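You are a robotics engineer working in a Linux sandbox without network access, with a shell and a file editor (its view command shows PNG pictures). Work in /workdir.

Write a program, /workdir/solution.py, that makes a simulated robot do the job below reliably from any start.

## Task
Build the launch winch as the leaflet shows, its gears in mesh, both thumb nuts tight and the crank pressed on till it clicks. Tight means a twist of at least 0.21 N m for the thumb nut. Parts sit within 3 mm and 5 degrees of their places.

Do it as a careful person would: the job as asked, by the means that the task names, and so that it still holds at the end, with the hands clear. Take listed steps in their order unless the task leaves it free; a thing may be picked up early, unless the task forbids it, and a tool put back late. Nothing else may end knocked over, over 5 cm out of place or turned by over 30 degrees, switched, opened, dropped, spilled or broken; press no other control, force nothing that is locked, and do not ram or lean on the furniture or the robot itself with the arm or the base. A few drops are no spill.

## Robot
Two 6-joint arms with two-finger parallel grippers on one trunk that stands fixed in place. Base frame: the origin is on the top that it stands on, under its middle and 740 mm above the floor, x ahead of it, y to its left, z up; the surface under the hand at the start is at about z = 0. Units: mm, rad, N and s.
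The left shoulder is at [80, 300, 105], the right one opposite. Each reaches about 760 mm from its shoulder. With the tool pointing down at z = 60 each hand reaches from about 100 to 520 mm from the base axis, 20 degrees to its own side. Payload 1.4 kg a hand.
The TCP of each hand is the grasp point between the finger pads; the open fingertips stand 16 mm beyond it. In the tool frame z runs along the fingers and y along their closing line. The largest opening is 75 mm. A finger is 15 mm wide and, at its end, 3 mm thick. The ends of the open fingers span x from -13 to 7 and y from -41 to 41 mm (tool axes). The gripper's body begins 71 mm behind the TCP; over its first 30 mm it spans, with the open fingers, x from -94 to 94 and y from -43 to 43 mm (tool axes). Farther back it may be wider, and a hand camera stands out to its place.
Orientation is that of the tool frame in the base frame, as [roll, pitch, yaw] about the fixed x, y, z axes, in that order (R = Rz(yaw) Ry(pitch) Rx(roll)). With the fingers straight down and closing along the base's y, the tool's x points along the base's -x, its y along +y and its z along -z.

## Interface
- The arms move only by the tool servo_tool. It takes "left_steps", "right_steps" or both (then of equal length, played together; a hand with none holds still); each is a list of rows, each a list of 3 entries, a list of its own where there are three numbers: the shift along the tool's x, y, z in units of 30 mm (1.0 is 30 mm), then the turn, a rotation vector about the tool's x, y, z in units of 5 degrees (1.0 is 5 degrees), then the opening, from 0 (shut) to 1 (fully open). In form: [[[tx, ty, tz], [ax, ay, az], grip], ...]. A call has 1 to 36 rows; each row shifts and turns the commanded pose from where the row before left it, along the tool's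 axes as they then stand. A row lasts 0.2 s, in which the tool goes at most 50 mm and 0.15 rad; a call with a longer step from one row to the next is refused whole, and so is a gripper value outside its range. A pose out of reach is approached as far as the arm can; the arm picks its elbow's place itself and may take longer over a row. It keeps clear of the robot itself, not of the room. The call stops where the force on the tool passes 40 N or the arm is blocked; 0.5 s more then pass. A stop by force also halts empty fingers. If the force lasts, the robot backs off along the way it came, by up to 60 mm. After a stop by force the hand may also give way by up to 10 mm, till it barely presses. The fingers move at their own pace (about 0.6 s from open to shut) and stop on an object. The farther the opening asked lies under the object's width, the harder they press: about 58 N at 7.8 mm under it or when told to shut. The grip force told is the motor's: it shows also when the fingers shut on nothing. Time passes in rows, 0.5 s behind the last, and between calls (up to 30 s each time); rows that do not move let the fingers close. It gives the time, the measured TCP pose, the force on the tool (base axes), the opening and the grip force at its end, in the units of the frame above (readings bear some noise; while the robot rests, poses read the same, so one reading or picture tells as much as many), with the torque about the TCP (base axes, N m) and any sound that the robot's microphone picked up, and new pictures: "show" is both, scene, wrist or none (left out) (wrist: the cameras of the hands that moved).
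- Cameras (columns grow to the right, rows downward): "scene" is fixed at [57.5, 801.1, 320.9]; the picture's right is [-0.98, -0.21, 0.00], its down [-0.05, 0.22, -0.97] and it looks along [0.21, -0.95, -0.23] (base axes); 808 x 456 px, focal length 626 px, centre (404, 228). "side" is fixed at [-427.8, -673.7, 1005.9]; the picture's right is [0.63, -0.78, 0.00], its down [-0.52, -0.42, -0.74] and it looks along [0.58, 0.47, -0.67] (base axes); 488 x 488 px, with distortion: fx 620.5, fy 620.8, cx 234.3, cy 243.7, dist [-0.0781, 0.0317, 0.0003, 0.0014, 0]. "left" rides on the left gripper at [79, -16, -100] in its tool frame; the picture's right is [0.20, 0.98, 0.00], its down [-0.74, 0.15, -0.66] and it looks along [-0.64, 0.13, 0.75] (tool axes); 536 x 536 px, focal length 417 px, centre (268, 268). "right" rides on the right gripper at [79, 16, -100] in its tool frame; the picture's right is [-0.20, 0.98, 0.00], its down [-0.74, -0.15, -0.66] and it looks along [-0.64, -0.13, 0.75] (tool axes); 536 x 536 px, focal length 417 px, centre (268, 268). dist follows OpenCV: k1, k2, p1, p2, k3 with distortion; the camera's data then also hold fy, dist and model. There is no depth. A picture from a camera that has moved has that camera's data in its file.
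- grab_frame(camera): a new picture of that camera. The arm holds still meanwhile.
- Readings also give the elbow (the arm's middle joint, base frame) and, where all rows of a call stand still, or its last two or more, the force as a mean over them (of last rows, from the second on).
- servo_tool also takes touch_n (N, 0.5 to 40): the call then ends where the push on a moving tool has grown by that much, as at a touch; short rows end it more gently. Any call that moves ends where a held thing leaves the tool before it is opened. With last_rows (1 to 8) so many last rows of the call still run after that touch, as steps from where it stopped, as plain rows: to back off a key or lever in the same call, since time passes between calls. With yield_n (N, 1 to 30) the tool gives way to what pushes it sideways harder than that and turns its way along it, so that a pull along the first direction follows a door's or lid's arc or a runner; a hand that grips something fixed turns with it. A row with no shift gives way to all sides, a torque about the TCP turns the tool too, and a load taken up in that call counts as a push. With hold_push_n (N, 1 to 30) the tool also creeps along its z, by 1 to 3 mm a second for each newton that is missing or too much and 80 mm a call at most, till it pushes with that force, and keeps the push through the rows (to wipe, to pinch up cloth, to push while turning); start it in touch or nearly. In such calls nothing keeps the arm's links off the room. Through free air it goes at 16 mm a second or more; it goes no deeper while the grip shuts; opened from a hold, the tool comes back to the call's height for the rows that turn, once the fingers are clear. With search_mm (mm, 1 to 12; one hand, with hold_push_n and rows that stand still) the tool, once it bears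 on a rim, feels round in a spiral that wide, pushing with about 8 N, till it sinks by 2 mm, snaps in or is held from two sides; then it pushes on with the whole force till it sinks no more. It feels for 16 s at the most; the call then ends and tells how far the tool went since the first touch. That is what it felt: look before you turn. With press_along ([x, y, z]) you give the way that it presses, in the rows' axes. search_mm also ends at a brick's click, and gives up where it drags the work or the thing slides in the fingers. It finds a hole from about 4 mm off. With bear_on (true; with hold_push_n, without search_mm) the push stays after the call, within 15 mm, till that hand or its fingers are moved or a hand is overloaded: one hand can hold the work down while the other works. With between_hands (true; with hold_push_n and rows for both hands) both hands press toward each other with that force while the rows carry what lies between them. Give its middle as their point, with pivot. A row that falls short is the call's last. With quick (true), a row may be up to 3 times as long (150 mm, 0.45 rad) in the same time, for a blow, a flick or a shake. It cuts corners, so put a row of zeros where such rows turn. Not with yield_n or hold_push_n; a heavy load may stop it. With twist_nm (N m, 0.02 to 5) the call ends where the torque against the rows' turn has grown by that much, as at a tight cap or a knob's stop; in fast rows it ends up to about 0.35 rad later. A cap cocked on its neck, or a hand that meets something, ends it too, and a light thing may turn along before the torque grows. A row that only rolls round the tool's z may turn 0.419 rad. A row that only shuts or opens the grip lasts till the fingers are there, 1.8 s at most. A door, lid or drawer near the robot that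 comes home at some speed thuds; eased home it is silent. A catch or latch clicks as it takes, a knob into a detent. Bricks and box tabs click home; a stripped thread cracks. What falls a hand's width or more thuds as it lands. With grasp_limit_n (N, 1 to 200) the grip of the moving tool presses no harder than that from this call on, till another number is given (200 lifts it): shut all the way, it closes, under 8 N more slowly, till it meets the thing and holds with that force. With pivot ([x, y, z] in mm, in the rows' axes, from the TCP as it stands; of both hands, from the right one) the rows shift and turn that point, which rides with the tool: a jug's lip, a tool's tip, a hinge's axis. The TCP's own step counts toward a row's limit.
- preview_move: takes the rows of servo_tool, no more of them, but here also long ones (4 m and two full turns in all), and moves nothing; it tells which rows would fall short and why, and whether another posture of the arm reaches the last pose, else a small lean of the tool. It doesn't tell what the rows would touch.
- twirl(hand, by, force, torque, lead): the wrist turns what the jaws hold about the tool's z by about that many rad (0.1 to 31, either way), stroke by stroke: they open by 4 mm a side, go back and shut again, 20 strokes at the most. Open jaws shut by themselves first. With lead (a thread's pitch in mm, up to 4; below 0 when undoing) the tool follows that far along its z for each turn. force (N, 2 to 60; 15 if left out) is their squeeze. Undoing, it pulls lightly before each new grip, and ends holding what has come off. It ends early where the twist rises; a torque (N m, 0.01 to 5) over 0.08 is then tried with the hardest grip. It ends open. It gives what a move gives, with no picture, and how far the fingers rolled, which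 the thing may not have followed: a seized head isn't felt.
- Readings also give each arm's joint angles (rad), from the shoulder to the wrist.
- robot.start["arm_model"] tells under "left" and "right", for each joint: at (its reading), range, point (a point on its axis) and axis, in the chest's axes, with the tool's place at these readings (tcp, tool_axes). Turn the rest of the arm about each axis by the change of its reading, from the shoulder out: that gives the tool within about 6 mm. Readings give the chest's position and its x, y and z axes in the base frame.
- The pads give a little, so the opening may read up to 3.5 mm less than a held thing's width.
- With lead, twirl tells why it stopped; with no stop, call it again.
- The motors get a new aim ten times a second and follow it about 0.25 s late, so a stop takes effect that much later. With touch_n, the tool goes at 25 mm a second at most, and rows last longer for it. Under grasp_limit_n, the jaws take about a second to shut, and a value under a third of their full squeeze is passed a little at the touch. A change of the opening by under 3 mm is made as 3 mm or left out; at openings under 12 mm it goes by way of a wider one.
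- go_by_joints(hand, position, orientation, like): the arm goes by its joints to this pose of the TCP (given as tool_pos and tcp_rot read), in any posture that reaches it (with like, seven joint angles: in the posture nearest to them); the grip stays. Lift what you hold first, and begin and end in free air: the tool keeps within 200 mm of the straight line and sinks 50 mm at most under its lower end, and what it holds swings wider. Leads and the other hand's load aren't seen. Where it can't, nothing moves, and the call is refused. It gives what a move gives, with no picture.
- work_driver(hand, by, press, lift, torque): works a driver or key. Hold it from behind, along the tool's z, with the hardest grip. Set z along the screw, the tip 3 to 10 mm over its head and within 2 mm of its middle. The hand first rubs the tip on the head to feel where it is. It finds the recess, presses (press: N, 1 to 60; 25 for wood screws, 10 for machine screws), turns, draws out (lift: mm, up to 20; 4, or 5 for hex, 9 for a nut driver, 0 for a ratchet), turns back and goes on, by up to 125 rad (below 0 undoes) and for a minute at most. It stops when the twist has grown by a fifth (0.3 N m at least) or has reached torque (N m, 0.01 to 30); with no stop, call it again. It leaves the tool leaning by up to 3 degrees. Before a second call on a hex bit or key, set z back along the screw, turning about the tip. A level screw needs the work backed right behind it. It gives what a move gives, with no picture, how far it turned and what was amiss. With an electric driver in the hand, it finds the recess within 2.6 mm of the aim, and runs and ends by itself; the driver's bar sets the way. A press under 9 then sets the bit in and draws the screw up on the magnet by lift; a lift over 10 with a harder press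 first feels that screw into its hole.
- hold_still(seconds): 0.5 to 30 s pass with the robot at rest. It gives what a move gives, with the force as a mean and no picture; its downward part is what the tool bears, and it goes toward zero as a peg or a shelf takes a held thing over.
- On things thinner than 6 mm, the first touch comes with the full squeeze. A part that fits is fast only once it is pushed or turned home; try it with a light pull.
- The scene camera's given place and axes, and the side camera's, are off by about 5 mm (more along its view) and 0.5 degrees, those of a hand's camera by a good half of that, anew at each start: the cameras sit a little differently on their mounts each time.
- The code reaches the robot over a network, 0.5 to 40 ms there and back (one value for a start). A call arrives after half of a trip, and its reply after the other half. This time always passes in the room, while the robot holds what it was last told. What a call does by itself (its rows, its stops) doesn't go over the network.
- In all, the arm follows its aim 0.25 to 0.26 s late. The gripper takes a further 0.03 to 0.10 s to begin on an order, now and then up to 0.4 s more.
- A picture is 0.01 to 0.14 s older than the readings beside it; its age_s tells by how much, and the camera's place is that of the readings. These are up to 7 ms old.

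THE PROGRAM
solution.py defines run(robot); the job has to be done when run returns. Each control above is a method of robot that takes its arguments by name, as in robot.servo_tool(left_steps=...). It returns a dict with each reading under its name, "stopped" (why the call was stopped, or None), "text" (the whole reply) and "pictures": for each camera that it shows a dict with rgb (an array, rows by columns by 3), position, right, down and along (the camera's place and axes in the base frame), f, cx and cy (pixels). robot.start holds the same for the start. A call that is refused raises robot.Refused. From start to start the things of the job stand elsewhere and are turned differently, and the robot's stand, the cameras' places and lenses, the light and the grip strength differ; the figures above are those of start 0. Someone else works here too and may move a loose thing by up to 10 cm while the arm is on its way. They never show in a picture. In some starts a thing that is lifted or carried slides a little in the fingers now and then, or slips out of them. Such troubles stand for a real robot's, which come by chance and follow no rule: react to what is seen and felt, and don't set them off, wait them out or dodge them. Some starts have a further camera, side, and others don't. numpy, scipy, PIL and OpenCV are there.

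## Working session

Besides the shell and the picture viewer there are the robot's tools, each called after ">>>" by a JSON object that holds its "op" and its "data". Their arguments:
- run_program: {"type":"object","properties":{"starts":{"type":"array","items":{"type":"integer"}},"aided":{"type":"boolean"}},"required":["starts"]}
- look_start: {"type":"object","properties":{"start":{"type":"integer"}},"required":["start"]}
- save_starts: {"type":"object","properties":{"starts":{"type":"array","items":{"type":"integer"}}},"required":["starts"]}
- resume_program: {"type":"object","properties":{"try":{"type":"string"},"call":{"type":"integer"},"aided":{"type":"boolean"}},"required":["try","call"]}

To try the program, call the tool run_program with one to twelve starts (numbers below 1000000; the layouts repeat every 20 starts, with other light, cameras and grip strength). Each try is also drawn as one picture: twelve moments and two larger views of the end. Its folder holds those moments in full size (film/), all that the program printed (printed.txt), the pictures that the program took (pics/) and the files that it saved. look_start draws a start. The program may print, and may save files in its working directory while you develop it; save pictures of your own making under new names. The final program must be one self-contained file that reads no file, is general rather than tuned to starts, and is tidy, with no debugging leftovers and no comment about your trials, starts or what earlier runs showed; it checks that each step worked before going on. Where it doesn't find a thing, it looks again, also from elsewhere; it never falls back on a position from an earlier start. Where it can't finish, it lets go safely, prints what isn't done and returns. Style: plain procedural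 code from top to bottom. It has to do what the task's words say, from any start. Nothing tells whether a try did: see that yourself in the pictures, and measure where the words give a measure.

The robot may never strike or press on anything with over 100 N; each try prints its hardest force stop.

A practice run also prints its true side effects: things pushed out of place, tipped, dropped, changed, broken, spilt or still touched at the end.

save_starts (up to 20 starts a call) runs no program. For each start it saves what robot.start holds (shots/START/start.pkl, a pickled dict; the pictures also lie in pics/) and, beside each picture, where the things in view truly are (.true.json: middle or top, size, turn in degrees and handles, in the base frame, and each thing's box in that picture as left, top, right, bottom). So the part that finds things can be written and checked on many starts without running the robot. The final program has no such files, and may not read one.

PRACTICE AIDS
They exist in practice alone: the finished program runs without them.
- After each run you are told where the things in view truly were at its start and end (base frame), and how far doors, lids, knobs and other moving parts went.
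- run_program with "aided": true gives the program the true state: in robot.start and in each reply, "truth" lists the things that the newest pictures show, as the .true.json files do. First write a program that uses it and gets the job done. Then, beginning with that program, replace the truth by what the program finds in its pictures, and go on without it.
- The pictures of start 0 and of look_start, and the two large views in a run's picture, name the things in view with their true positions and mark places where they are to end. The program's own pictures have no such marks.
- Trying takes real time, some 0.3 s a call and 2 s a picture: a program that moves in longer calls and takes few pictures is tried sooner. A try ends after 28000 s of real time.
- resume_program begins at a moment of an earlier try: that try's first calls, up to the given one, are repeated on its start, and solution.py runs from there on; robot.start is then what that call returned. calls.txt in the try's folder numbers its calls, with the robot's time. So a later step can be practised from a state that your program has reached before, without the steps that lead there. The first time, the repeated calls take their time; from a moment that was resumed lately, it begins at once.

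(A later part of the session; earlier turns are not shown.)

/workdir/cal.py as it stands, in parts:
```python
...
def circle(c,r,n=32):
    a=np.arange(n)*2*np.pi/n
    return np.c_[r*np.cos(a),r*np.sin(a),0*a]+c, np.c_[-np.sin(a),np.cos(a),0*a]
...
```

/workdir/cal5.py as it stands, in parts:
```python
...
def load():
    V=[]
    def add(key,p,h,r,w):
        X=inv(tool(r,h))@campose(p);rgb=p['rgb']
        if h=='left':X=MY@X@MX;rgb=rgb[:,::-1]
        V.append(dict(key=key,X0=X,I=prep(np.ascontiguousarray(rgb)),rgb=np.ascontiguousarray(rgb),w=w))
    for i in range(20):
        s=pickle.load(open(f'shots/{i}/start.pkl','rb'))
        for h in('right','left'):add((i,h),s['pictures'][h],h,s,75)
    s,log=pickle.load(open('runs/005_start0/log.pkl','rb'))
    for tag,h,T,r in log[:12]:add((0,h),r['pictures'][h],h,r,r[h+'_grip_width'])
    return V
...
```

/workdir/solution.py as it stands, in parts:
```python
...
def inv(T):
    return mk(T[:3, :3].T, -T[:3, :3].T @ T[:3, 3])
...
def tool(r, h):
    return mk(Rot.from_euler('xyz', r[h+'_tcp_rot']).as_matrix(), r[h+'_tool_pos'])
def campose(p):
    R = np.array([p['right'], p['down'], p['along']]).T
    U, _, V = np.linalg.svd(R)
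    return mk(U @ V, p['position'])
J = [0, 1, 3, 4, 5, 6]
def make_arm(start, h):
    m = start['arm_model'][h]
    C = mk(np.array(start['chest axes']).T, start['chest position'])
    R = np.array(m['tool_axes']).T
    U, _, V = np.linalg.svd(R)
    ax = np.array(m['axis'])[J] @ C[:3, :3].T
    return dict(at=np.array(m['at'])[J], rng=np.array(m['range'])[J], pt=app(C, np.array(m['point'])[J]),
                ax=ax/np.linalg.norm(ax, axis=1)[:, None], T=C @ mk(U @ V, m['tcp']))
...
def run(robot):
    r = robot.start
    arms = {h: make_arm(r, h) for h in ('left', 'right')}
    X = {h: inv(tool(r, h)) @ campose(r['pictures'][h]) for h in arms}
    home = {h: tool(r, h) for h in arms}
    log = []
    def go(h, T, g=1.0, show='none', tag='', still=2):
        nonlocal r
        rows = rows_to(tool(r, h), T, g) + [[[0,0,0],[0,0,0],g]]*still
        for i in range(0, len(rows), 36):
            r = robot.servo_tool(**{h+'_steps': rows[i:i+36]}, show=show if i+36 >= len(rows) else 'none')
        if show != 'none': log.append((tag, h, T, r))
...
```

```bash
cd /workdir
mkdir -p src; cat > src/a_base.py <<'EOF'
"""Builds the launch winch with two soft arms, guided by the hand cameras.

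The arms' readings are some degrees off, so every picture of the board also
corrects a model of the arm. Parts are found by colour and outline, measured
again in the fingers, and fitted with a light push. Units: mm, rad, N.
"""
from types import SimpleNamespace

import cv2
import numpy as np
from scipy.spatial.transform import Rotation

HANDS = ('right', 'left')
SIDE = {'right': -1.0, 'left': 1.0}
X, Y, Z = np.eye(3)
DOWN = np.diag([-1.0, 1.0, -1.0, 1.0])
DEG = np.pi / 180

world = SimpleNamespace()


class Trouble(Exception):
    """A step did not work."""


# ---------------------------------------------------------------- poses

def pose(position=(0, 0, 0), turn=(0, 0, 0)):
    """A 4 x 4 pose from a position and a rotation vector."""
    T = np.eye(4)
    T[:3, :3] = cv2.Rodrigues(np.array(turn, float))[0]
    T[:3, 3] = position
    return T


def spin(axis, angle):
    return pose(turn=np.asarray(axis) * angle)


def inverse(T):
    return np.linalg.inv(T)


def carry(T, points):
    return np.asarray(points, float) @ T[:3, :3].T + T[:3, 3]


def turn_of(T):
    return Rotation.from_matrix(T[:3, :3]).as_rotvec()


def offset(A, B):
    """The shift and turn that lead from pose A to pose B, in A's axes."""
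    D = inverse(A) @ B
    return np.r_[D[:3, 3], turn_of(D)]


def nudged(T, step):
    return T @ pose(step[:3], step[3:])


def shifted(T, shift):
    return pose(shift) @ T


def turned_about(T, point, turn):
    return pose(point, turn) @ pose(-np.asarray(point)) @ T


def between(A, B, share):
    return nudged(A, offset(A, B) * share)


def unit(v):
    return v / (np.linalg.norm(v, axis=-1, keepdims=True) + 1e-12)


def angle_between(a, b):
    return np.arccos(np.clip(unit(a) @ unit(b), -1, 1))


def aligned(T, axis):
    """T turned about its origin, the shortest way, till its z is that axis."""
    return turned_about(T, T[:3, 3], unit(np.cross(T[:3, 2], axis)) * angle_between(T[:3, 2], axis))


def wrapped(angle, period=2 * np.pi):
    return (angle + period / 2) % period - period / 2


def heading(v):
    return np.arctan2(v[1], v[0])


def tool_turn(yaw, lean):
    """Fingers down, the camera looking toward yaw, the tips leaning ahead."""
    return spin(Z, yaw) @ spin(Y, -lean) @ DOWN


EOF
cat > src/b_shapes.py <<'EOF'
# ---------------------------------------------------------------- the kit

def prism(radius, low, high, at=(0, 0), half=(0, 0), teeth=0, rims='tb', step=2.0):
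    """An upright cylinder, gear or rounded slab; rims tells which of its edges show."""
    return SimpleNamespace(radius=radius, low=low, high=high, at=np.array(at, float),
                           half=np.array(half, float), teeth=teeth, rims=rims, step=step)


def ring(radius, height, at=(0, 0), half=(0, 0), step=2.0):
    """A line on a surface, such as a hole's rim."""
    return prism(radius, height, height, at, half, rims='t', step=step)


BOARD_TOP, PLATE_TOP, POST_TOP, STUD_TOP = 9.0, 27.0, 73.0, 93.0
BOARD_MIDDLE, BOARD_HALF = np.array([35.0, 0.0]), np.array([150.0, 320.0])
HOLES = (57.0, 17.0, -23.0, -63.0)
POSTS = (105.0, -105.0)
RACK = [(-60.0, y) for y in (178.0, 214.0, 250.0)]
RACK_TOP = 22.0
TOOTH_DEPTH = 4.4
KNOB = 23.0

SHAPES = {
    'board': [prism(1, 0, BOARD_TOP, BOARD_MIDDLE, BOARD_HALF - 1, rims=''),
              ring(1, BOARD_TOP, BOARD_MIDDLE, BOARD_HALF - 4, step=10),
              prism(8, BOARD_TOP, PLATE_TOP - 0.3, half=(28, 112), rims='t', step=5),
              ring(12.2, PLATE_TOP, (0, HOLES[0])), ring(8.7, PLATE_TOP, (0, HOLES[0])),
              ring(12.9, PLATE_TOP, (0, HOLES[3])), ring(10.0, PLATE_TOP, (0, HOLES[3])),
              *[ring(5.0, PLATE_TOP - 1, (0, y), step=3) for y in HOLES],
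              *[prism(8, PLATE_TOP, POST_TOP, (0, y), rims='t', step=3) for y in POSTS],
              *[prism(3.9, POST_TOP, STUD_TOP - 1, (0, y), rims='') for y in POSTS],
              prism(3, BOARD_TOP, RACK_TOP, (-60, 232), (10, 67), rims='t', step=5),
              *[prism(0.5, BOARD_TOP, 19, (123, y), (19.5, 4.5), rims='') for y in (85, -85)],
              prism(4.5, BOARD_TOP, 20, (150, 205), rims='t')],
    'axle': [prism(5, 1.5, 68.5, rims='t'), ring(3.5, 70), ring(3.5, 0)],
    'pinion': [prism(5, 1.5, 14, rims=''), ring(3.5, 0), prism(14, 14, 22, teeth=12), prism(8, 22, 59, rims='t'),
               prism(5, 59, 82.5, rims='t'), ring(3.5, 84)],
    'short spacer': [prism(9, 0.3, 8.7), ring(5.5, 9)],
    'tall spacer': [prism(9, 0.3, 17.7), ring(5.5, 18)],
    'blue gear': [prism(30, 0, 8, teeth=28), prism(14, 8, 17, teeth=12, rims='t'), prism(8, 17, 44.6, rims='t'),
                  ring(5.5, 45)],
    'green gear': [prism(30, 0, 8, teeth=28), prism(14, 8, 17, teeth=12, rims='t'), prism(8, 17, 35.6, rims='t'),
                   ring(5.5, 36)],
    'drum': [prism(30, 0, 8, teeth=28), prism(16.5, 8, 24.5, rims='b'), prism(20.5, 24.5, 27), ring(5.5, 27)],
    'bridge': [prism(13, 0.5, 7.5, half=(0, 105), step=4),
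               *[ring(5.0, 7, (0, y)) for y in HOLES], *[ring(4.0, 7, (0, y)) for y in POSTS],
               ring(9.6, 8, (0, HOLES[0])), ring(9.6, 8, (0, HOLES[3]))],
    'nut': [prism(8, 0, 4, rims='b'), prism(14, 4.5, 13.5), ring(4, 14)],
    'crank': [prism(11, 0.5, 17.5), ring(5.5, 0), prism(1, 13, 18, (19, 0), (10, 4.5)),
              prism(7, 21, 36, (KNOB, 0), rims=''), ring(4, 39, (KNOB, 0))],
}


def tooth_radius(p, angle):
    """A gear's radius at this angle; a tooth points along its x."""
    from_tooth = np.abs(wrapped(angle * p.teeth)) / np.pi
    return p.radius - TOOTH_DEPTH * np.clip((from_tooth - 0.13) / 0.52, 0, 1)


def side_distance(p, xy, toothed=False):
    """How far these points lie outside a prism's outline."""
    x, y = xy[..., 0] - p.at[0], xy[..., 1] - p.at[1]
    radius = tooth_radius(p, np.arctan2(y, x)) if toothed and p.teeth else p.radius
    dx, dy = np.abs(x) - p.half[0], np.abs(y) - p.half[1]
    return np.hypot(np.maximum(dx, 0), np.maximum(dy, 0)) + np.minimum(np.maximum(dx, dy), 0) - radius


def solids(kind):
    return [p for p in SHAPES[kind] if p.high > p.low]


def distance_to(kind, T, points):
    """How far these points lie outside a thing."""
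    local = carry(inverse(T), points)
    nearest = np.full(local.shape[:-1], np.inf)
    for p in solids(kind):
        side = side_distance(p, local)
        end = np.maximum(p.low - local[..., 2], local[..., 2] - p.high)
        outside = np.hypot(np.maximum(side, 0), np.maximum(end, 0))
        nearest = np.minimum(nearest, outside + np.minimum(np.maximum(side, end), 0))
    return nearest


def outline(p):
    """A prism's outline as a closed polygon, counter-clockwise."""
    if p.teeth:
        angle = (np.arange(p.teeth)[:, None] + np.array([-0.325, -0.065, 0.065, 0.325])).ravel() * 2 * np.pi / p.teeth
        return p.at + tooth_radius(p, angle)[:, None] * np.c_[np.cos(angle), np.sin(angle)]
    angle = (np.arange(64) + 0.5) * np.pi / 32
    way = np.c_[np.cos(angle), np.sin(angle)]
    return p.at + p.radius * way + np.sign(way) * p.half


def rim_samples(p):
    """Points along a prism's outline and the outline's direction there."""
    corners = outline(p)
    sides = np.roll(corners, -1, 0) - corners
    if p.teeth:
        flank = np.tile([0, 0, 2, 2], p.teeth) + 4 * np.repeat(np.arange(p.teeth), 4)
        share = np.tile([0.3, 0.75, 0.25, 0.7], p.teeth)
        return corners[flank] + share[:, None] * sides[flank], unit(sides[flank])
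    ends = np.cumsum(np.linalg.norm(sides, axis=1))
    count = max(10, int(ends[-1] / p.step))
    way = (np.arange(count) + 0.5) * ends[-1] / count
    index = np.searchsorted(ends, way)
    along = unit(sides[index])
    return corners[index] + sides[index] - along * (ends[index] - way)[:, None], along


def at_height(xy, height):
    return np.c_[xy, np.full(len(xy), float(height))]


def edges_of(kind, T, eye):
    """Points on a thing's rims and flanks as seen from the eye, with their directions, in its own axes."""
    eye = carry(inverse(T), eye)
    points, ways = [], []
    for p in SHAPES[kind]:
        xy, along = rim_samples(p)
        for rim, height in (('t', p.high), ('b', p.low)):
            if rim in p.rims:
                points.append(at_height(xy, height))
                ways.append(at_height(along, 0))
        reach = np.linalg.norm(eye[:2] - p.at)
        if p.high - p.low > 3 and not p.teeth and not p.half.any() and reach > 2 * p.radius:
            heights = np.arange(p.low + 1, p.high - 0.9, p.step)
            for angle in heading(eye[:2] - p.at) + np.array([1, -1]) * np.arccos(p.radius / reach):
                spot = p.at + p.radius * np.array([np.cos(angle), np.sin(angle)])
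                points.append(np.c_[np.tile(spot, (len(heights), 1)), heights])
                ways.append(np.tile(Z, (len(heights), 1)))
    return np.vstack(points), np.vstack(ways)


def hidden_by(kind, T, eye, points, margin):
    """Which points the thing hides from the eye, were it thicker by the margin."""
    back = inverse(T)
    start = carry(back, points)
    ray = carry(back, eye) - start
    rise = np.where(np.abs(ray[:, 2]) < 1e-6, 1e-6, ray[:, 2])
    clear = (0.8 + 3 * max(margin, 0)) / np.linalg.norm(ray, axis=1)
    hidden = np.zeros(len(start), bool)
    for p in solids(kind):
        a, b = (p.low + 0.1 - start[:, 2]) / rise, (p.high - 0.1 - start[:, 2]) / rise
        first, last = np.maximum(np.minimum(a, b), clear), np.minimum(np.maximum(a, b), 1)
        closest = ((p.at - start[:, :2]) * ray[:, :2]).sum(1) / ((ray[:, :2] ** 2).sum(1) + 1e-9)
        shares = np.c_[np.linspace(first, last, 5).T, np.clip(closest, first, last)]
        depth = side_distance(p, start[:, None, :2] + shares[..., None] * ray[:, None, :2], True).min(1)
        hidden |= (first < last) & (depth < margin)
    return hidden


# A finger's corners in tool axes, y counted from its gripping face.
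FINGER = {name: np.array(corner) for name, corner in dict(
    tip_near=(6.4, 0, 14.7), tip_far=(-5.0, 0.1, 15.0), tip_back=(6.0, 2.8, 14.8), knuckle=(5.9, 7.5, -12.0),
    back=(6.2, 22.3, -48.0), pad_far=(-17.6, 0.1, 1.1), flank_far=(-52.6, 2.5, -37.5), root_near=(7.0, 3.3, -66.0),
    root_back=(6.5, 26.0, -66.0), root_far=(-78.0, 4.0, -66.0), root_far_back=(-78.0, 22.0, -66.0)).items()}
RAIL, SLIDER = np.array([4.8, 0, -72.9]), np.array([11.2, 0, -66.7])


def finger_corners(names, side, opening):
    return (np.array([FINGER[name] for name in names]) + [0, opening / 2, 0]) * [1, side, 1]


EOF
cat > src/c_arm.py <<'EOF'
# ---------------------------------------------------------------- the arms

JOINTS = [0, 1, 3, 4, 5, 6]
SAG = np.array([0, -0.5, -0.5, -2.0, -3.5, 0]) * DEG
ARM_DOUBT = np.r_[np.array([0.7, 1.0, 1.0, 2.0, 2.0, 2.5]) * DEG, np.array([0.01, 0.8, 0.8, 1.2, 1.5, 0.3]) * DEG,
                  [0.3, 0.3, 0.6], np.full(3, 0.2 * DEG), [0.5, 0.5, 0.5]]
JOINT_NOISE = np.array([0.06, 0.05, 0.05, 0.07, 0.1, 0.12]) * DEG
ARM_STATES = len(ARM_DOUBT)


def read_tool(hand, reply=None):
    reply = reply or world.reply
    return pose(reply[hand + '_tool_pos'], Rotation.from_euler('xyz', reply[hand + '_tcp_rot']).as_rotvec())


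def axes_pose(axes, position):
    return pose(position, Rotation.from_matrix(np.array(axes).T).as_rotvec())


def make_arm(start, hand):
    """The arm's chain, from the model that the robot gives."""
    model = start['arm_model'][hand]
    chest = axes_pose(start['chest axes'], start['chest position'])
    arm = SimpleNamespace(hand=hand, at=np.array(model['at'])[JOINTS], limits=np.array(model['range'])[JOINTS],
                          points=carry(chest, np.array(model['point'])[JOINTS]),
                          axes=unit(np.array(model['axis'])[JOINTS] @ chest[:3, :3].T),
                          tool=chest @ axes_pose(model['tool_axes'], model['tcp']), held=None, grip=1.0)
    base, shoulder, elbow, wrist, cross, roll = arm.points
    centre = cross + arm.axes[4] * ((roll - cross) @ arm.axes[4])
    arm.centre = carry(inverse(arm.tool), centre)
    arm.shoulder = np.array([np.linalg.norm((shoulder - base)[:2]), shoulder[2]])
    arm.lengths = np.linalg.norm([elbow - shoulder, wrist - elbow, centre - wrist], axis=1)
    arm.signs = np.sign(np.sum(arm.axes * [Z, Y, Y, Y, X, Z], axis=1))
    arm.zero = arm.at - arm.signs * link_angles(arm, arm.tool[None])[0]
    picture = start['pictures'][hand]
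    camera = axes_pose([picture['right'], picture['down'], picture['along']], picture['position'])
    arm.mount = inverse(read_tool(hand, start)) @ camera
    arm.states = slice(HANDS.index(hand) * ARM_STATES, (HANDS.index(hand) + 1) * ARM_STATES)
    return arm


def link_angles(arm, tools):
    """The angles between the links for these tool poses; nan where they are out of reach."""
    centre = tools[:, :3, :3] @ arm.centre + tools[:, :3, 3] - arm.points[0] * [1, 1, 0]
    swing = np.arctan2(centre[:, 1], centre[:, 0])
    R = Rotation.from_rotvec(-swing[:, None] * Z).as_matrix() @ tools[:, :3, :3] @ DOWN[:3, :3]
    pitch, tip = np.arctan2(R[:, 0, 2], R[:, 2, 2]), -np.arcsin(np.clip(R[:, 1, 2], -1, 1))
    roll = np.arctan2(R[:, 1, 0], R[:, 1, 1])
    upper, fore, hand = arm.lengths
    out = np.hypot(centre[:, 0], centre[:, 1]) + hand * np.sin(pitch) - arm.shoulder[0]
    up = centre[:, 2] + hand * np.cos(pitch) - arm.shoulder[1]
    cosine = (out ** 2 + up ** 2 - upper ** 2 - fore ** 2) / (2 * upper * fore)
    bend = np.arccos(np.where(np.abs(cosine) < 1, cosine, np.nan))
    lift = np.arctan2(out, up) - np.arctan2(fore * np.sin(bend), upper + fore * np.cos(bend))
    return np.c_[swing, lift, bend, pitch - lift - bend, tip, roll]


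def joints_for(arm, tools):
    return arm.zero + arm.signs * link_angles(arm, np.reshape(tools, (-1, 4, 4)))


def chain(arm, joints):
    """The tool's pose, and each joint's point and axis, at these joint angles."""
    T, points, axes = np.eye(4), [], []
    for point, axis, angle in zip(arm.points, arm.axes, joints - arm.at):
        points.append(carry(T, point))
        axes.append(T[:3, :3] @ axis)
        T = T @ turned_about(np.eye(4), point, axis * angle)
    return T @ arm.tool, np.array(points), np.array(axes)


def joint_errors(arm, joints, state):
    """By how much the joints truly differ from their readings: offsets, and sag under the hand's weight."""
    T, points, axes = chain(arm, joints)
    levers = np.cross(axes, carry(T, [-30, 0, -130]) - points)[:, 2] / 300
    return state[:6] + (SAG + state[6:12]) * levers


def true_tool(arm, joints, state=None):
    state = world.state[arm.states] if state is None else state
    return shifted(chain(arm, joints + joint_errors(arm, joints, state))[0], state[18:21])


def joint_readings_for(arm, tool):
    """What the joints read when the tool truly has this pose."""
    state = world.state[arm.states]
    joints = joints_for(arm, shifted(tool, -state[18:21]))[0]
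    if np.isnan(joints).any():
        raise Trouble('out of reach')
    return joints - joint_errors(arm, joints - state[:6], state)


def joints_now(arm):
    return joints_for(arm, read_tool(arm.hand))[0]


def tool_now(arm):
    return true_tool(arm, joints_now(arm))


def camera_mount(arm, state=None):
    state = world.state[arm.states] if state is None else state
    return nudged(arm.mount, state[12:18])


def board_pose(state=None):
    x, y, z, yaw = (world.state if state is None else state)[-4:]
    return pose((x, y, z), Z * yaw)


EOF
cat > src/d_vision.py <<'EOF'
# ---------------------------------------------------------------- pictures

def project(view, camera, points):
    local = carry(inverse(camera), points)
    return local[..., :2] / np.maximum(local[..., 2:], 1.0) * view.focal + view.centre


def ray_through(view, pixel):
    return view.camera[:3, :3] @ np.r_[(np.asarray(pixel) - view.centre) / view.focal, 1.0]


def on_level(view, pixel, height):
    """Where a pixel's ray meets a level plane."""
    ray, eye = ray_through(view, pixel), view.camera[:3, 3]
    return eye + ray * (height - eye[2]) / min(ray[2], -1e-3)


def fill(mask, pixels, value=1):
    cv2.fillPoly(mask, [np.round(np.clip(pixels, -4000, 4000) * 8).astype(np.int32)], value, shift=3)


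def hull(pixels):
    return cv2.convexHull(np.float32(pixels))[:, 0]


def hand_mask(view, arm, opening):
    """Where the hand itself is in its camera's picture."""
    mask = np.zeros(view.size, np.uint8)
    mount = camera_mount(arm)
    tip = ('tip_near', 'tip_far', 'tip_back', 'knuckle', 'pad_far', 'flank_far', 'root_near')
    root = ('knuckle', 'back', 'flank_far', 'root_near', 'root_back', 'root_far', 'root_far_back')
    for side in (1, -1):
        for names in (tip, root):
            fill(mask, hull(project(view, mount, finger_corners(names, side, opening))))
    body = [SLIDER + (x, y, z) for x in (0, 15) for y in (-60, 60) for z in (0, -28)]
    fill(mask, hull(project(view, mount, body)))
    return cv2.dilate(mask, np.ones((7, 7), np.uint8)) > 0


def make_view(arm, picture):
    """A picture, readied for measuring, with the camera's pose as the arm's model has it."""
    rgb = np.float32(picture['rgb'])
    view = SimpleNamespace(arm=arm, size=rgb.shape[:2], focal=picture['f'], joints=joints_now(arm),
                           centre=np.array([picture['cx'], picture['cy']]) - 0.5,
                           opening=world.reply[arm.hand + '_grip_width'], rgb=cv2.GaussianBlur(rgb, (0, 0), 0.8),
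                           tones=cv2.GaussianBlur(np.sqrt(rgb + 4), (0, 0), 0.6))
    place_view(view)
    return view


def place_view(view):
    view.camera = true_tool(view.arm, view.joints) @ camera_mount(view.arm)
    view.mask = hand_mask(view, view.arm, view.opening)


def sample(image, pixels):
    return cv2.remap(image, np.float32(pixels), None, cv2.INTER_LINEAR, borderMode=cv2.BORDER_REPLICATE)


def in_sight(view, pixels):
    spots = np.clip(np.round(pixels), 0, np.array(view.size[::-1]) - 1).astype(int)
    return (np.abs(pixels - view.centre) < view.centre - 4).all(-1) & ~view.mask[spots[..., 1], spots[..., 0]]


def pixels_and_normals(view, camera, points, ways):
    pixels = project(view, camera, points)
    along = unit(project(view, camera, points + 0.1 * ways) - pixels)
    return pixels, along[:, ::-1] * [-1, 1]


def nearest_edges(view, pixels, normals, reach):
    """For each pixel, how far along its normal the likeliest edge lies, and how strong it is."""
    steps = np.arange(-reach - 1, reach + 1.01, 0.5)
    line = pixels[:, None] + steps[None, :, None] * normals[:, None]
    along = (normals[:, ::-1] * [1, -1])[:, None]
    profile = sum(sample(view.tones, line + k * along) for k in (-1, 0, 1)) / 3
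    slope = np.linalg.norm(profile[:, 2:] - profile[:, :-2], axis=2)
    steps = steps[2:-2]
    peaks = (slope[:, 1:-1] >= slope[:, :-2]) & (slope[:, 1:-1] > slope[:, 2:])
    merit = slope[:, 1:-1] * peaks * np.exp(-0.8 * (steps / reach) ** 2)
    best, rows = merit.argmax(1), np.arange(len(pixels))
    before, top, after = (slope[rows, best + k] for k in range(3))
    fine = np.clip(0.25 * (before - after) / np.minimum(before - 2 * top + after, -1e-6), -0.3, 0.3)
    return steps[best] + fine, top * peaks.any(1)


def edge_score(view, pixels, normals, shifts):
    """How well edges show at these pixels, for each shift of them all."""
    spots = pixels[None] + shifts[:, None]
    step = np.linalg.norm(sample(view.tones, spots + normals) - sample(view.tones, spots - normals), axis=2)
    return np.minimum(step, 1.5).mean(1)


def grid(reach, step):
    steps = np.arange(-reach, reach + 1e-6, step)
    return np.stack(np.meshgrid(steps, steps), -1).reshape(-1, 2)


def fit_edges(sights, start, doubt, reaches, centre=None):
    """Moves a pose till the edges that ride on it lie on the pictures' edges.

    sights(T) lists (view, camera, points, directions), the last two in T's axes. doubt is the
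    covariance of the pose round its centre. Gives the pose, its covariance and the share of edges found.
    """
    centre = start if centre is None else centre
    T, belief, found = start, np.linalg.inv(doubt), 0.0
    information = belief
    for reach in reaches:
        seen = [sight for sight in sights(T) if len(sight[2])]
        if not seen:
            return T, doubt, 0.0
        slopes, gaps, strengths = [], [], []
        for view, camera, points, ways in seen:
            pixels, normals = pixels_and_normals(view, inverse(T) @ camera, points, ways)
            gap, strength = nearest_edges(view, pixels, normals, reach)
            moved = [project(view, inverse(nudged(T, step)) @ camera, points) for step in np.eye(6) * 1e-4]
            slopes.append((((np.array(moved) - pixels) * normals).sum(2) / 1e-4).T)
            gaps.append(gap)
            strengths.append(strength)
        slopes, gaps, strengths = np.vstack(slopes), np.concatenate(gaps), np.concatenate(strengths)
        trust = np.clip((strengths - 0.15) / 0.7, 0, 1) / max(1.0, reach / 3) ** 2
        step, home = np.zeros(6), offset(T, centre)
        for scale in (reach, reach / 2, reach / 3, reach / 4):
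            weights = trust / (1 + ((gaps - slopes @ step) / max(scale, 0.5)) ** 2) ** 2
            information = belief + slopes.T @ (slopes * weights[:, None])
            step = np.linalg.solve(information, slopes.T @ (weights * gaps) + belief @ home)
        T = nudged(T, step)
        found = np.mean((np.abs(gaps - slopes @ step) < 1.0) & (strengths > 0.25))
    return T, np.linalg.inv(information), found


def things_in(view, but=None):
    """Kind and pose of all that is known to be about."""
    things = [('board', board_pose())] if world.board_found else []
    things += [(part.kind, part.pose) for part in world.parts if part.pose is not None and part is not but]
    held = view.arm.held
    if held and held.part is not but:
        things.append((held.part.kind, view.camera @ inverse(camera_mount(view.arm)) @ held.pose))
    return things


def visible_edges(view, camera, kind, T, others):
    """Those edges of a thing that the camera should see, in the thing's axes."""
    eye = camera[:3, 3]
    points, ways = edges_of(kind, T, eye)
    keep = in_sight(view, project(view, camera, carry(T, points)))
    points, ways = points[keep], ways[keep]
    for other, at, margin in [(kind, T, -0.15)] + [(other, at, 0.7) for other, at in others]:
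        if len(points):
            keep = ~hidden_by(other, at, eye, carry(T, points), margin)
            points, ways = points[keep], ways[keep]
    return points, ways


def calibrate_mount(arm, views):
    """Finds how the camera sits on the hand, from the outline of the open fingers."""
    def gripper_edges(view):
        inward = -SIDE[arm.hand]
        lines = [(RAIL + inward * 9 * Y, RAIL + inward * 30 * Y, 10), (SLIDER - inward * 12 * Y, SLIDER - inward * 2 * Y, 6)]
        for side in (1, -1):
            for a, b, count in (('tip_back', 'knuckle', 14), ('knuckle', 'back', 14), ('tip_near', 'tip_far', 6),
                                ('tip_far', 'pad_far', 10), ('pad_far', 'flank_far', 14), ('tip_near', 'tip_back', 2)):
                lines.append((*finger_corners((a, b), side, view.opening), count))
        points = np.vstack([np.linspace(0.9 * a + 0.1 * b, 0.1 * a + 0.9 * b, count) for a, b, count in lines])
        ways = np.vstack([np.tile(unit(b - a), (count, 1)) for a, b, count in lines])
        keep = (np.abs(project(view, arm.mount, points) - view.centre) < view.centre - 20).all(1)
        return points[keep], ways[keep]

    def sights(T):
        return [(view, np.eye(4), *gripper_edges(view)) for view in views]

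    edges = [gripper_edges(view) for view in views]
    trials = []
    for step in [(x, y, z) for x, y in grid(7, 1) for z in (-8, -4, 0, 4, 8)]:
        mount = arm.mount @ pose(step)
        trials.append((sum(edge_score(view, *pixels_and_normals(view, mount, *edge), np.zeros((1, 2)))[0]
                           for view, edge in zip(views[:2], edges)), step))
    start, centre = inverse(arm.mount @ pose(max(trials)[1])), inverse(arm.mount)
    doubt = np.diag(np.r_[np.full(3, 3.0), np.full(3, 0.25 * DEG)] ** 2)
    T, _, found = fit_edges(sights, start, doubt, (8, 6, 4, 3, 2, 2), centre)
    arm.mount = inverse(T)
    return found


def board_in_camera(view, state, joints):
    arm = view.arm
    return inverse(true_tool(arm, joints, state[arm.states]) @ camera_mount(arm, state[arm.states])) @ board_pose(state)


def register(view, start=None):
    """Measures the camera's pose against the board and corrects the arm's model with it (a Kalman step)."""
    place_view(view)
    expected = board_in_camera(view, world.state, view.joints)
    by_state = np.zeros((6, len(world.state)))
    for i in [*range(len(world.state))[view.arm.states], -4, -3, -2, -1]:
        state = world.state.copy()
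        state[i] += 1e-4
        by_state[:, i] = offset(expected, board_in_camera(view, state, view.joints)) / 1e-4
    by_joint = np.array([offset(expected, board_in_camera(view, world.state, view.joints + step))
                         for step in np.diag(JOINT_NOISE)]).T
    doubt = by_state @ world.doubt @ by_state.T + by_joint @ by_joint.T + np.diag([0.02] * 3 + [2e-7] * 3)
    board, things = board_pose(), things_in(view)[1:]

    def sights(T):
        return [(view, np.eye(4), *visible_edges(view, board @ inverse(T), 'board', board, things))]

    start = expected if start is None else start
    points, ways = sights(start)[0][2:]
    if len(points) < 12:
        return 0.0
    pixels, normals = pixels_and_normals(view, inverse(start), points, ways)
    spread = np.array([project(view, inverse(nudged(start, step)), points) - pixels
                       for step in np.linalg.cholesky(doubt).T])
    reach = min(3 * np.median(np.sqrt((spread ** 2).sum((0, 2)))), 70)
    reaches = (reach if reach > 4 else 4, 3, 2, 2)
    if reach > 7:
        if np.sum(points[:, 2] > RACK_TOP + 1) < 100:
            return 0.0
        shifts = grid(reach, 2)
        shift = shifts[edge_score(view, pixels, normals, shifts).argmax()]
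        before, after = (np.r_[(pixels.mean(0) + s - view.centre) / view.focal, 1] for s in (0, shift))
        start = pose(turn=np.cross(unit(before), unit(after))) @ start
        reaches = (10, 8, 6, 5, 4, 3, 2, 2)
    T, left, found = fit_edges(sights, start, doubt, reaches, expected)
    change = offset(expected, T)
    if found < 0.5 or change @ np.linalg.solve(doubt, change) > 60:
        return 0.0
    gain = world.doubt @ by_state.T @ np.linalg.inv(doubt)
    world.state = world.state + gain @ change
    world.doubt = world.doubt - gain @ (doubt - left) @ gain.T
    view.camera = board_pose() @ inverse(T)
    return found


EOF
cat > dev.py <<'EOF'
import glob,pickle,os,json,time
for _f in sorted(glob.glob('/workdir/src/[a-y]*.py')): exec(compile(open(_f).read(),_f,'exec'))
np.set_printoptions(suppress=True,linewidth=200,precision=2)
def init(start,board=None):
    world.reply=start;world.parts=[];world.board_found=board is not None
    world.state=np.zeros(2*ARM_STATES+4);world.doubt=np.diag(np.r_[ARM_DOUBT,ARM_DOUBT,30,30,.5,5*DEG]**2)
    if board is not None: world.state[-4:-2]=board
    world.arms={h:make_arm(start,h) for h in HANDS}
def overlay(view,items,s=2,crop=None,rot=True,raw=None):
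    im=cv2.resize(np.uint8(np.clip(view.tones**2-4,0,255))[:,:,::-1],None,fx=s,fy=s,interpolation=cv2.INTER_CUBIC)
    for kind,T in items:
        P,W=visible_edges(view,view.camera,kind,T,[o for o in items if o[1] is not T])
        for x,y in (project(view,view.camera,carry(T,P))+.5)*s-.5:
            cv2.circle(im,(int(x*8),int(y*8)),7,(255,0,255) if 'green' in kind else (0,255,0),-1,cv2.LINE_AA,3)
    if crop is not None:
        c=(project(view,view.camera,np.array(crop[0],float))+.5)*s;im=cv2.getRectSubPix(im,(crop[1],crop[1]),tuple(c))
    return np.ascontiguousarray(im[::-1,::-1]) if rot else im
def tile(ims,cols,name='v/a.png'):
    ims=list(ims)
    while len(ims)%cols: ims.append(ims[0]*0)
    cv2.imwrite(name,np.vstack([np.hstack(ims[i:i+cols]) for i in range(0,len(ims),cols)]))
EOF
cat > t1.py <<'EOF'
from dev import *
import sys
out={}
for runs in(['004_start0','005_start0'],['004_start12']):
    log=[]
    for run in runs:
        s,l=pickle.load(open(f'runs/{run}/log.pkl','rb'));log+=[(run,i)+x for i,x in enumerate(l)]
    init(s,(285,-60));world.doubt[-4:,-4:]=np.diag([.01,.01,.01,1e-8])
    V=[]
    for run,i,tag,h,T,r in log:
        if h not in r['pictures']:continue
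        world.reply=r;v=make_view(world.arms[h],r['pictures'][h]);v.tag=tag;v.id=(run,i);v.truth=r['truth'];V.append(v)
    for h in HANDS:
        a=world.arms[h];m0=a.mount;f=calibrate_mount(a,[v for v in V if v.arm is a][:3]);print(h,f,offset(m0,a.mount)/[1,1,1,DEG,DEG,DEG])
    world.parts=[SimpleNamespace(kind='bridge',pose=pose((408,-60,19)))]
    for k in range(2):
      E=[]
      for v in V:
        place_view(v);c0=v.camera;t=time.time();f=register(v);pt=[0,-40,200];e=carry(v.camera,pt)-carry(c0,pt)
        if f:E.append(np.r_[e,offset(c0,v.camera)[3:]/DEG])
        if k==0 and (v.id[1]%6==0 or not f) and v.tag!='finger':print(v.id,v.tag,v.arm.hand,round(f,2),e,offset(c0,v.camera)[3:]/DEG,round(time.time()-t,2))
      print('rms',np.sqrt((np.array(E)[3:]**2).mean(0)),len(E),len(V))
      for h in HANDS:
        x=world.state[world.arms[h].states];print(h,x[:6]/DEG,(x[6:12]+SAG)/DEG,x[12:15],x[15:18]/DEG,x[18:])
    out[runs[0]]=(world.state,world.arms,V)
    if runs[0]=='004_start0':tile([overlay(V[k],[('board',board_pose()),('bridge',world.parts[0].pose)]) for k in(17,59)],2)
pickle.dump(out,open('/tmp/views.pkl','wb'))
EOF
export OMP_NUM_THREADS=1; time python3 t1.py
```

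```text
right 0.952020202020202 [-0.66  2.11 -3.84 -0.3   0.   -0.14]
left 0.9363867684478372 [ 2.71  1.04 -0.98 -0.01  0.11 -0.03]
('004_start0', 0) frame right 0.89 [2.76 0.8  3.82] [-0.74 -1.08  1.73] 0.16
('004_start0', 6) frame right 0.85 [-0.09 -0.08 -0.57] [ 0.05  0.03 -0.16] 0.04
('004_start0', 12) frame right 0.93 [-0.1  -0.25  0.22] [ 0.04 -0.04  0.12] 0.04
('004_start0', 18) frame right 0.75 [-0.4   1.04  0.71] [-0.2   0.22 -0.2 ] 0.04
('004_start0', 23) short spacer right 0.0 [0. 0. 0.] [-0.  0.  0.] 0.03
('004_start0', 24) short spacer right 0.64 [-0.33  0.68  0.25] [-0.05  0.15 -0.01] 0.03
('004_start0', 27) double gear right 0.0 [0. 0. 0.] [-0.  0. -0.] 0.03
('004_start0', 30) drum gear right 0.93 [0.9  0.92 1.36] [-0.29  0.04  0.15] 0.03
('004_start0', 36) frame left 0.72 [-0.96 -0.71  0.41] [-0.45  1.6  -2.63] 0.15
('004_start0', 42) frame left 0.83 [ 0.25 -1.05  1.58] [-0.24 -0.24 -0.15] 0.04
('004_start0', 48) frame left 0.89 [ 0.09  0.51 -0.5 ] [0.12 0.06 0.03] 0.04
('004_start0', 54) frame left 0.79 [-0.11 -1.01  1.27] [-0.34  0.02 -0.09] 0.04
('004_start0', 58) steel axle left 0.0 [0. 0. 0.] [-0.  0. -0.] 0.03
('004_start0', 60) steel axle left 0.59 [ 0.59 -0.78  1.46] [-0.29 -0.12 -0.07] 0.04
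('004_start0', 61) pinion shaft left 0.0 [0. 0. 0.] [ 0.  0. -0.] 0.03
('004_start0', 62) pinion shaft left 0.0 [0. 0. 0.] [ 0.  0. -0.] 0.03
('004_start0', 63) pinion shaft left 0.0 [0. 0. 0.] [ 0. -0. -0.] 0.03
('004_start0', 64) double gear left 0.0 [0. 0. 0.] [-0.  0.  0.] 0.03
('004_start0', 65) double gear left 0.0 [0. 0. 0.] [ 0.  0. -0.] 0.02
('004_start0', 66) double gear left 0.0 [0. 0. 0.] [ 0.  0. -0.] 0.03
('004_start0', 72) winch crank left 0.92 [ 0.98  0.52 -0.13] [ 0.03  0.18 -0.06] 0.03
('005_start0', 12) blue right 0.89 [ 0.13  0.29 -0.  ] [-0.01 -0.01  0.12] 0.03
('005_start0', 13) blue right 0.0 [0. 0. 0.] [-0.  0.  0.] 0.02
('005_start0', 16) nut right 0.0 [0. 0. 0.] [0. 0. 0.] 0.02
('005_start0', 17) short right 0.0 [0. 0. 0.] [ 0. -0.  0.] 0.03
('005_start0', 18) short right 0.84 [ 0.02 -0.29  0.29] [-0.06 -0.    0.04] 0.03
('005_start0', 23) green left 0.0 [0. 0. 0.] [0. 0. 0.] 0.03
('005_start0', 24) green left 0.0 [0. 0. 0.] [-0.  0.  0.] 0.02
('005_start0', 25) crank left 0.0 [0. 0. 0.] [ 0. -0. -0.] 0.03
('005_start0', 26) crank left 0.0 [0. 0. 0.] [ 0. -0.  0.] 0.02
('005_start0', 28) crank left 0.0 [0. 0. 0.] [-0. -0.  0.] 0.03
('005_start0', 29) crank left 0.0 [0. 0. 0.] [ 0. -0. -0.] 0.02
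('005_start0', 30) crank left 0.68 [ 0.64 -1.53  0.38] [-0.13  0.29  0.07] 0.03
('005_start0', 31) pinion left 0.0 [0. 0. 0.] [-0.  0. -0.] 0.04
('005_start0', 33) axle left 0.0 [0. 0. 0.] [-0.  0.  0.] 0.04
('005_start0', 35) axle left 0.0 [0. 0. 0.] [-0.  0.  0.] 0.03
('005_start0', 36) other right 0.9 [-0.14 -0.08  0.29] [ 0.06 -0.05  0.13] 0.03
rms [0.89 0.77 0.86 0.18 0.22 0.31] 86 113
right [ 0.2   0.03 -0.23  0.26  0.7   1.95] [ 0.   -0.38 -0.06 -2.07 -2.18  0.  ] [-0.12 -0.28 -0.76] [-0.15 -0.02  0.11] [ 0.49 -0.45 -0.36]
left [ 0.1  -0.46  0.9   0.02  0.13  3.02] [ 0.   -0.63  0.59 -1.38 -1.6   0.01] [ 0.12 -0.48 -0.48] [-0.23  0.17  0.01] [-1.18  0.54 -0.72]
rms [0.77 0.61 0.68 0.14 0.12 0.12] 89 113
right [ 0.21  0.07 -0.09  0.32  0.68  1.96] [ 0.   -0.35  0.19 -2.08 -1.73  0.01] [-0.12 -0.31 -0.78] [-0.16 -0.02  0.12] [ 0.58 -0.58 -0.58]
left [ 0.05 -0.36  0.71  0.12  0.1   2.99] [ 0.   -0.62  0.56 -1.47 -1.18  0.01] [ 0.13 -0.56 -0.54] [-0.25  0.17  0.02] [-1.48  0.56 -0.9 ]
right 0.9696969696969697 [-0.72 -0.96  2.44 -0.02 -0.08  0.13]
left 0.9595959595959596 [-4.42 -1.58 -4.41  0.3  -0.06  0.09]
('004_start12', 0) frame right 0.95 [ 0.17 12.17  5.76] [0.25 3.48 1.21] 0.14
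('004_start12', 6) frame right 0.9 [-0.66  0.79 -0.03] [ 0.05  0.17 -0.08] 0.04
('004_start12', 12) frame right 0.94 [ 0.73 -1.53 -0.33] [-0.01 -0.34  0.18] 0.04
('004_start12', 18) frame right 0.78 [-0.46 -0.42 -0.04] [ 0.05 -0.04 -0.1 ] 0.04
('004_start12', 24) short spacer right 0.83 [1.13 0.93 1.48] [-0.45  0.13 -0.09] 0.03
('004_start12', 28) double gear right 0.0 [0. 0. 0.] [ 0. -0.  0.] 0.02
('004_start12', 30) drum gear right 0.87 [ 0.06 -1.19 -0.02] [ 0.15 -0.16  0.17] 0.03
('004_start12', 36) thumb nut right 0.9 [-0.75 -0.71 -0.61] [ 0.2  -0.05 -0.15] 0.03
('004_start12', 42) frame left 0.85 [-0.93  0.33 -1.76] [0.3  0.07 0.16] 0.04
('004_start12', 48) frame left 0.89 [ 0.02 -0.72  0.42] [-0.11 -0.13 -0.12] 0.04
('004_start12', 54) frame left 0.9 [-1.16 -0.53 -0.38] [ 0.06 -0.19 -0.13] 0.04
('004_start12', 60) steel axle left 0.6 [ 0.22  0.17 -0.04] [ 0.01  0.15 -0.12] 0.03
('004_start12', 63) pinion shaft left 0.0 [0. 0. 0.] [ 0. -0.  0.] 0.03
('004_start12', 65) double gear left 0.0 [0. 0. 0.] [ 0. -0. -0.] 0.03
('004_start12', 66) double gear left 0.81 [1.93 0.74 0.65] [ 0.11  0.49 -0.25] 0.03
('004_start12', 68) bridge plate left 0.0 [0. 0. 0.] [0. 0. 0.] 0.05
('004_start12', 72) winch crank left 0.87 [ 0.01 -1.03  0.48] [-0.09 -0.18  0.09] 0.04
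rms [1.11 0.86 0.8  0.28 0.17 0.14] 69 73
right [ 0.53 -2.28  2.06 -2.85 -1.13 -1.42] [ 0.   -1.08  0.82 -1.56 -4.49  0.01] [-0.02  0.02 -1.06] [-0.06 -0.18 -0.16] [-3.71  0.16 -0.25]
left [ 0.16  0.81 -0.94  1.03  1.82  0.1 ] [-0.    0.08 -0.77 -0.57 -3.73  0.01] [ 0.26 -0.4  -0.65] [-0.19  0.01 -0.32] [ 1.08 -1.32 -0.51]
rms [0.71 0.62 0.51 0.12 0.14 0.11] 69 73
right [ 0.39 -2.06  1.98 -2.85 -1.14 -1.54] [-0.   -0.98  0.89 -1.65 -4.78  0.02] [-0.02  0.11 -1.11] [-0.06 -0.18 -0.16] [-4.68  0.28 -0.4 ]
left [ 0.16  0.65 -0.85  1.08  1.81  0.08] [-0.    0.   -0.72 -0.52 -3.88  0.02] [ 0.29 -0.45 -0.74] [-0.18  0.02 -0.35] [ 1.48 -1.72 -0.65]
real	0m19.160s
user	0m15.567s
sys	0m3.536s
```

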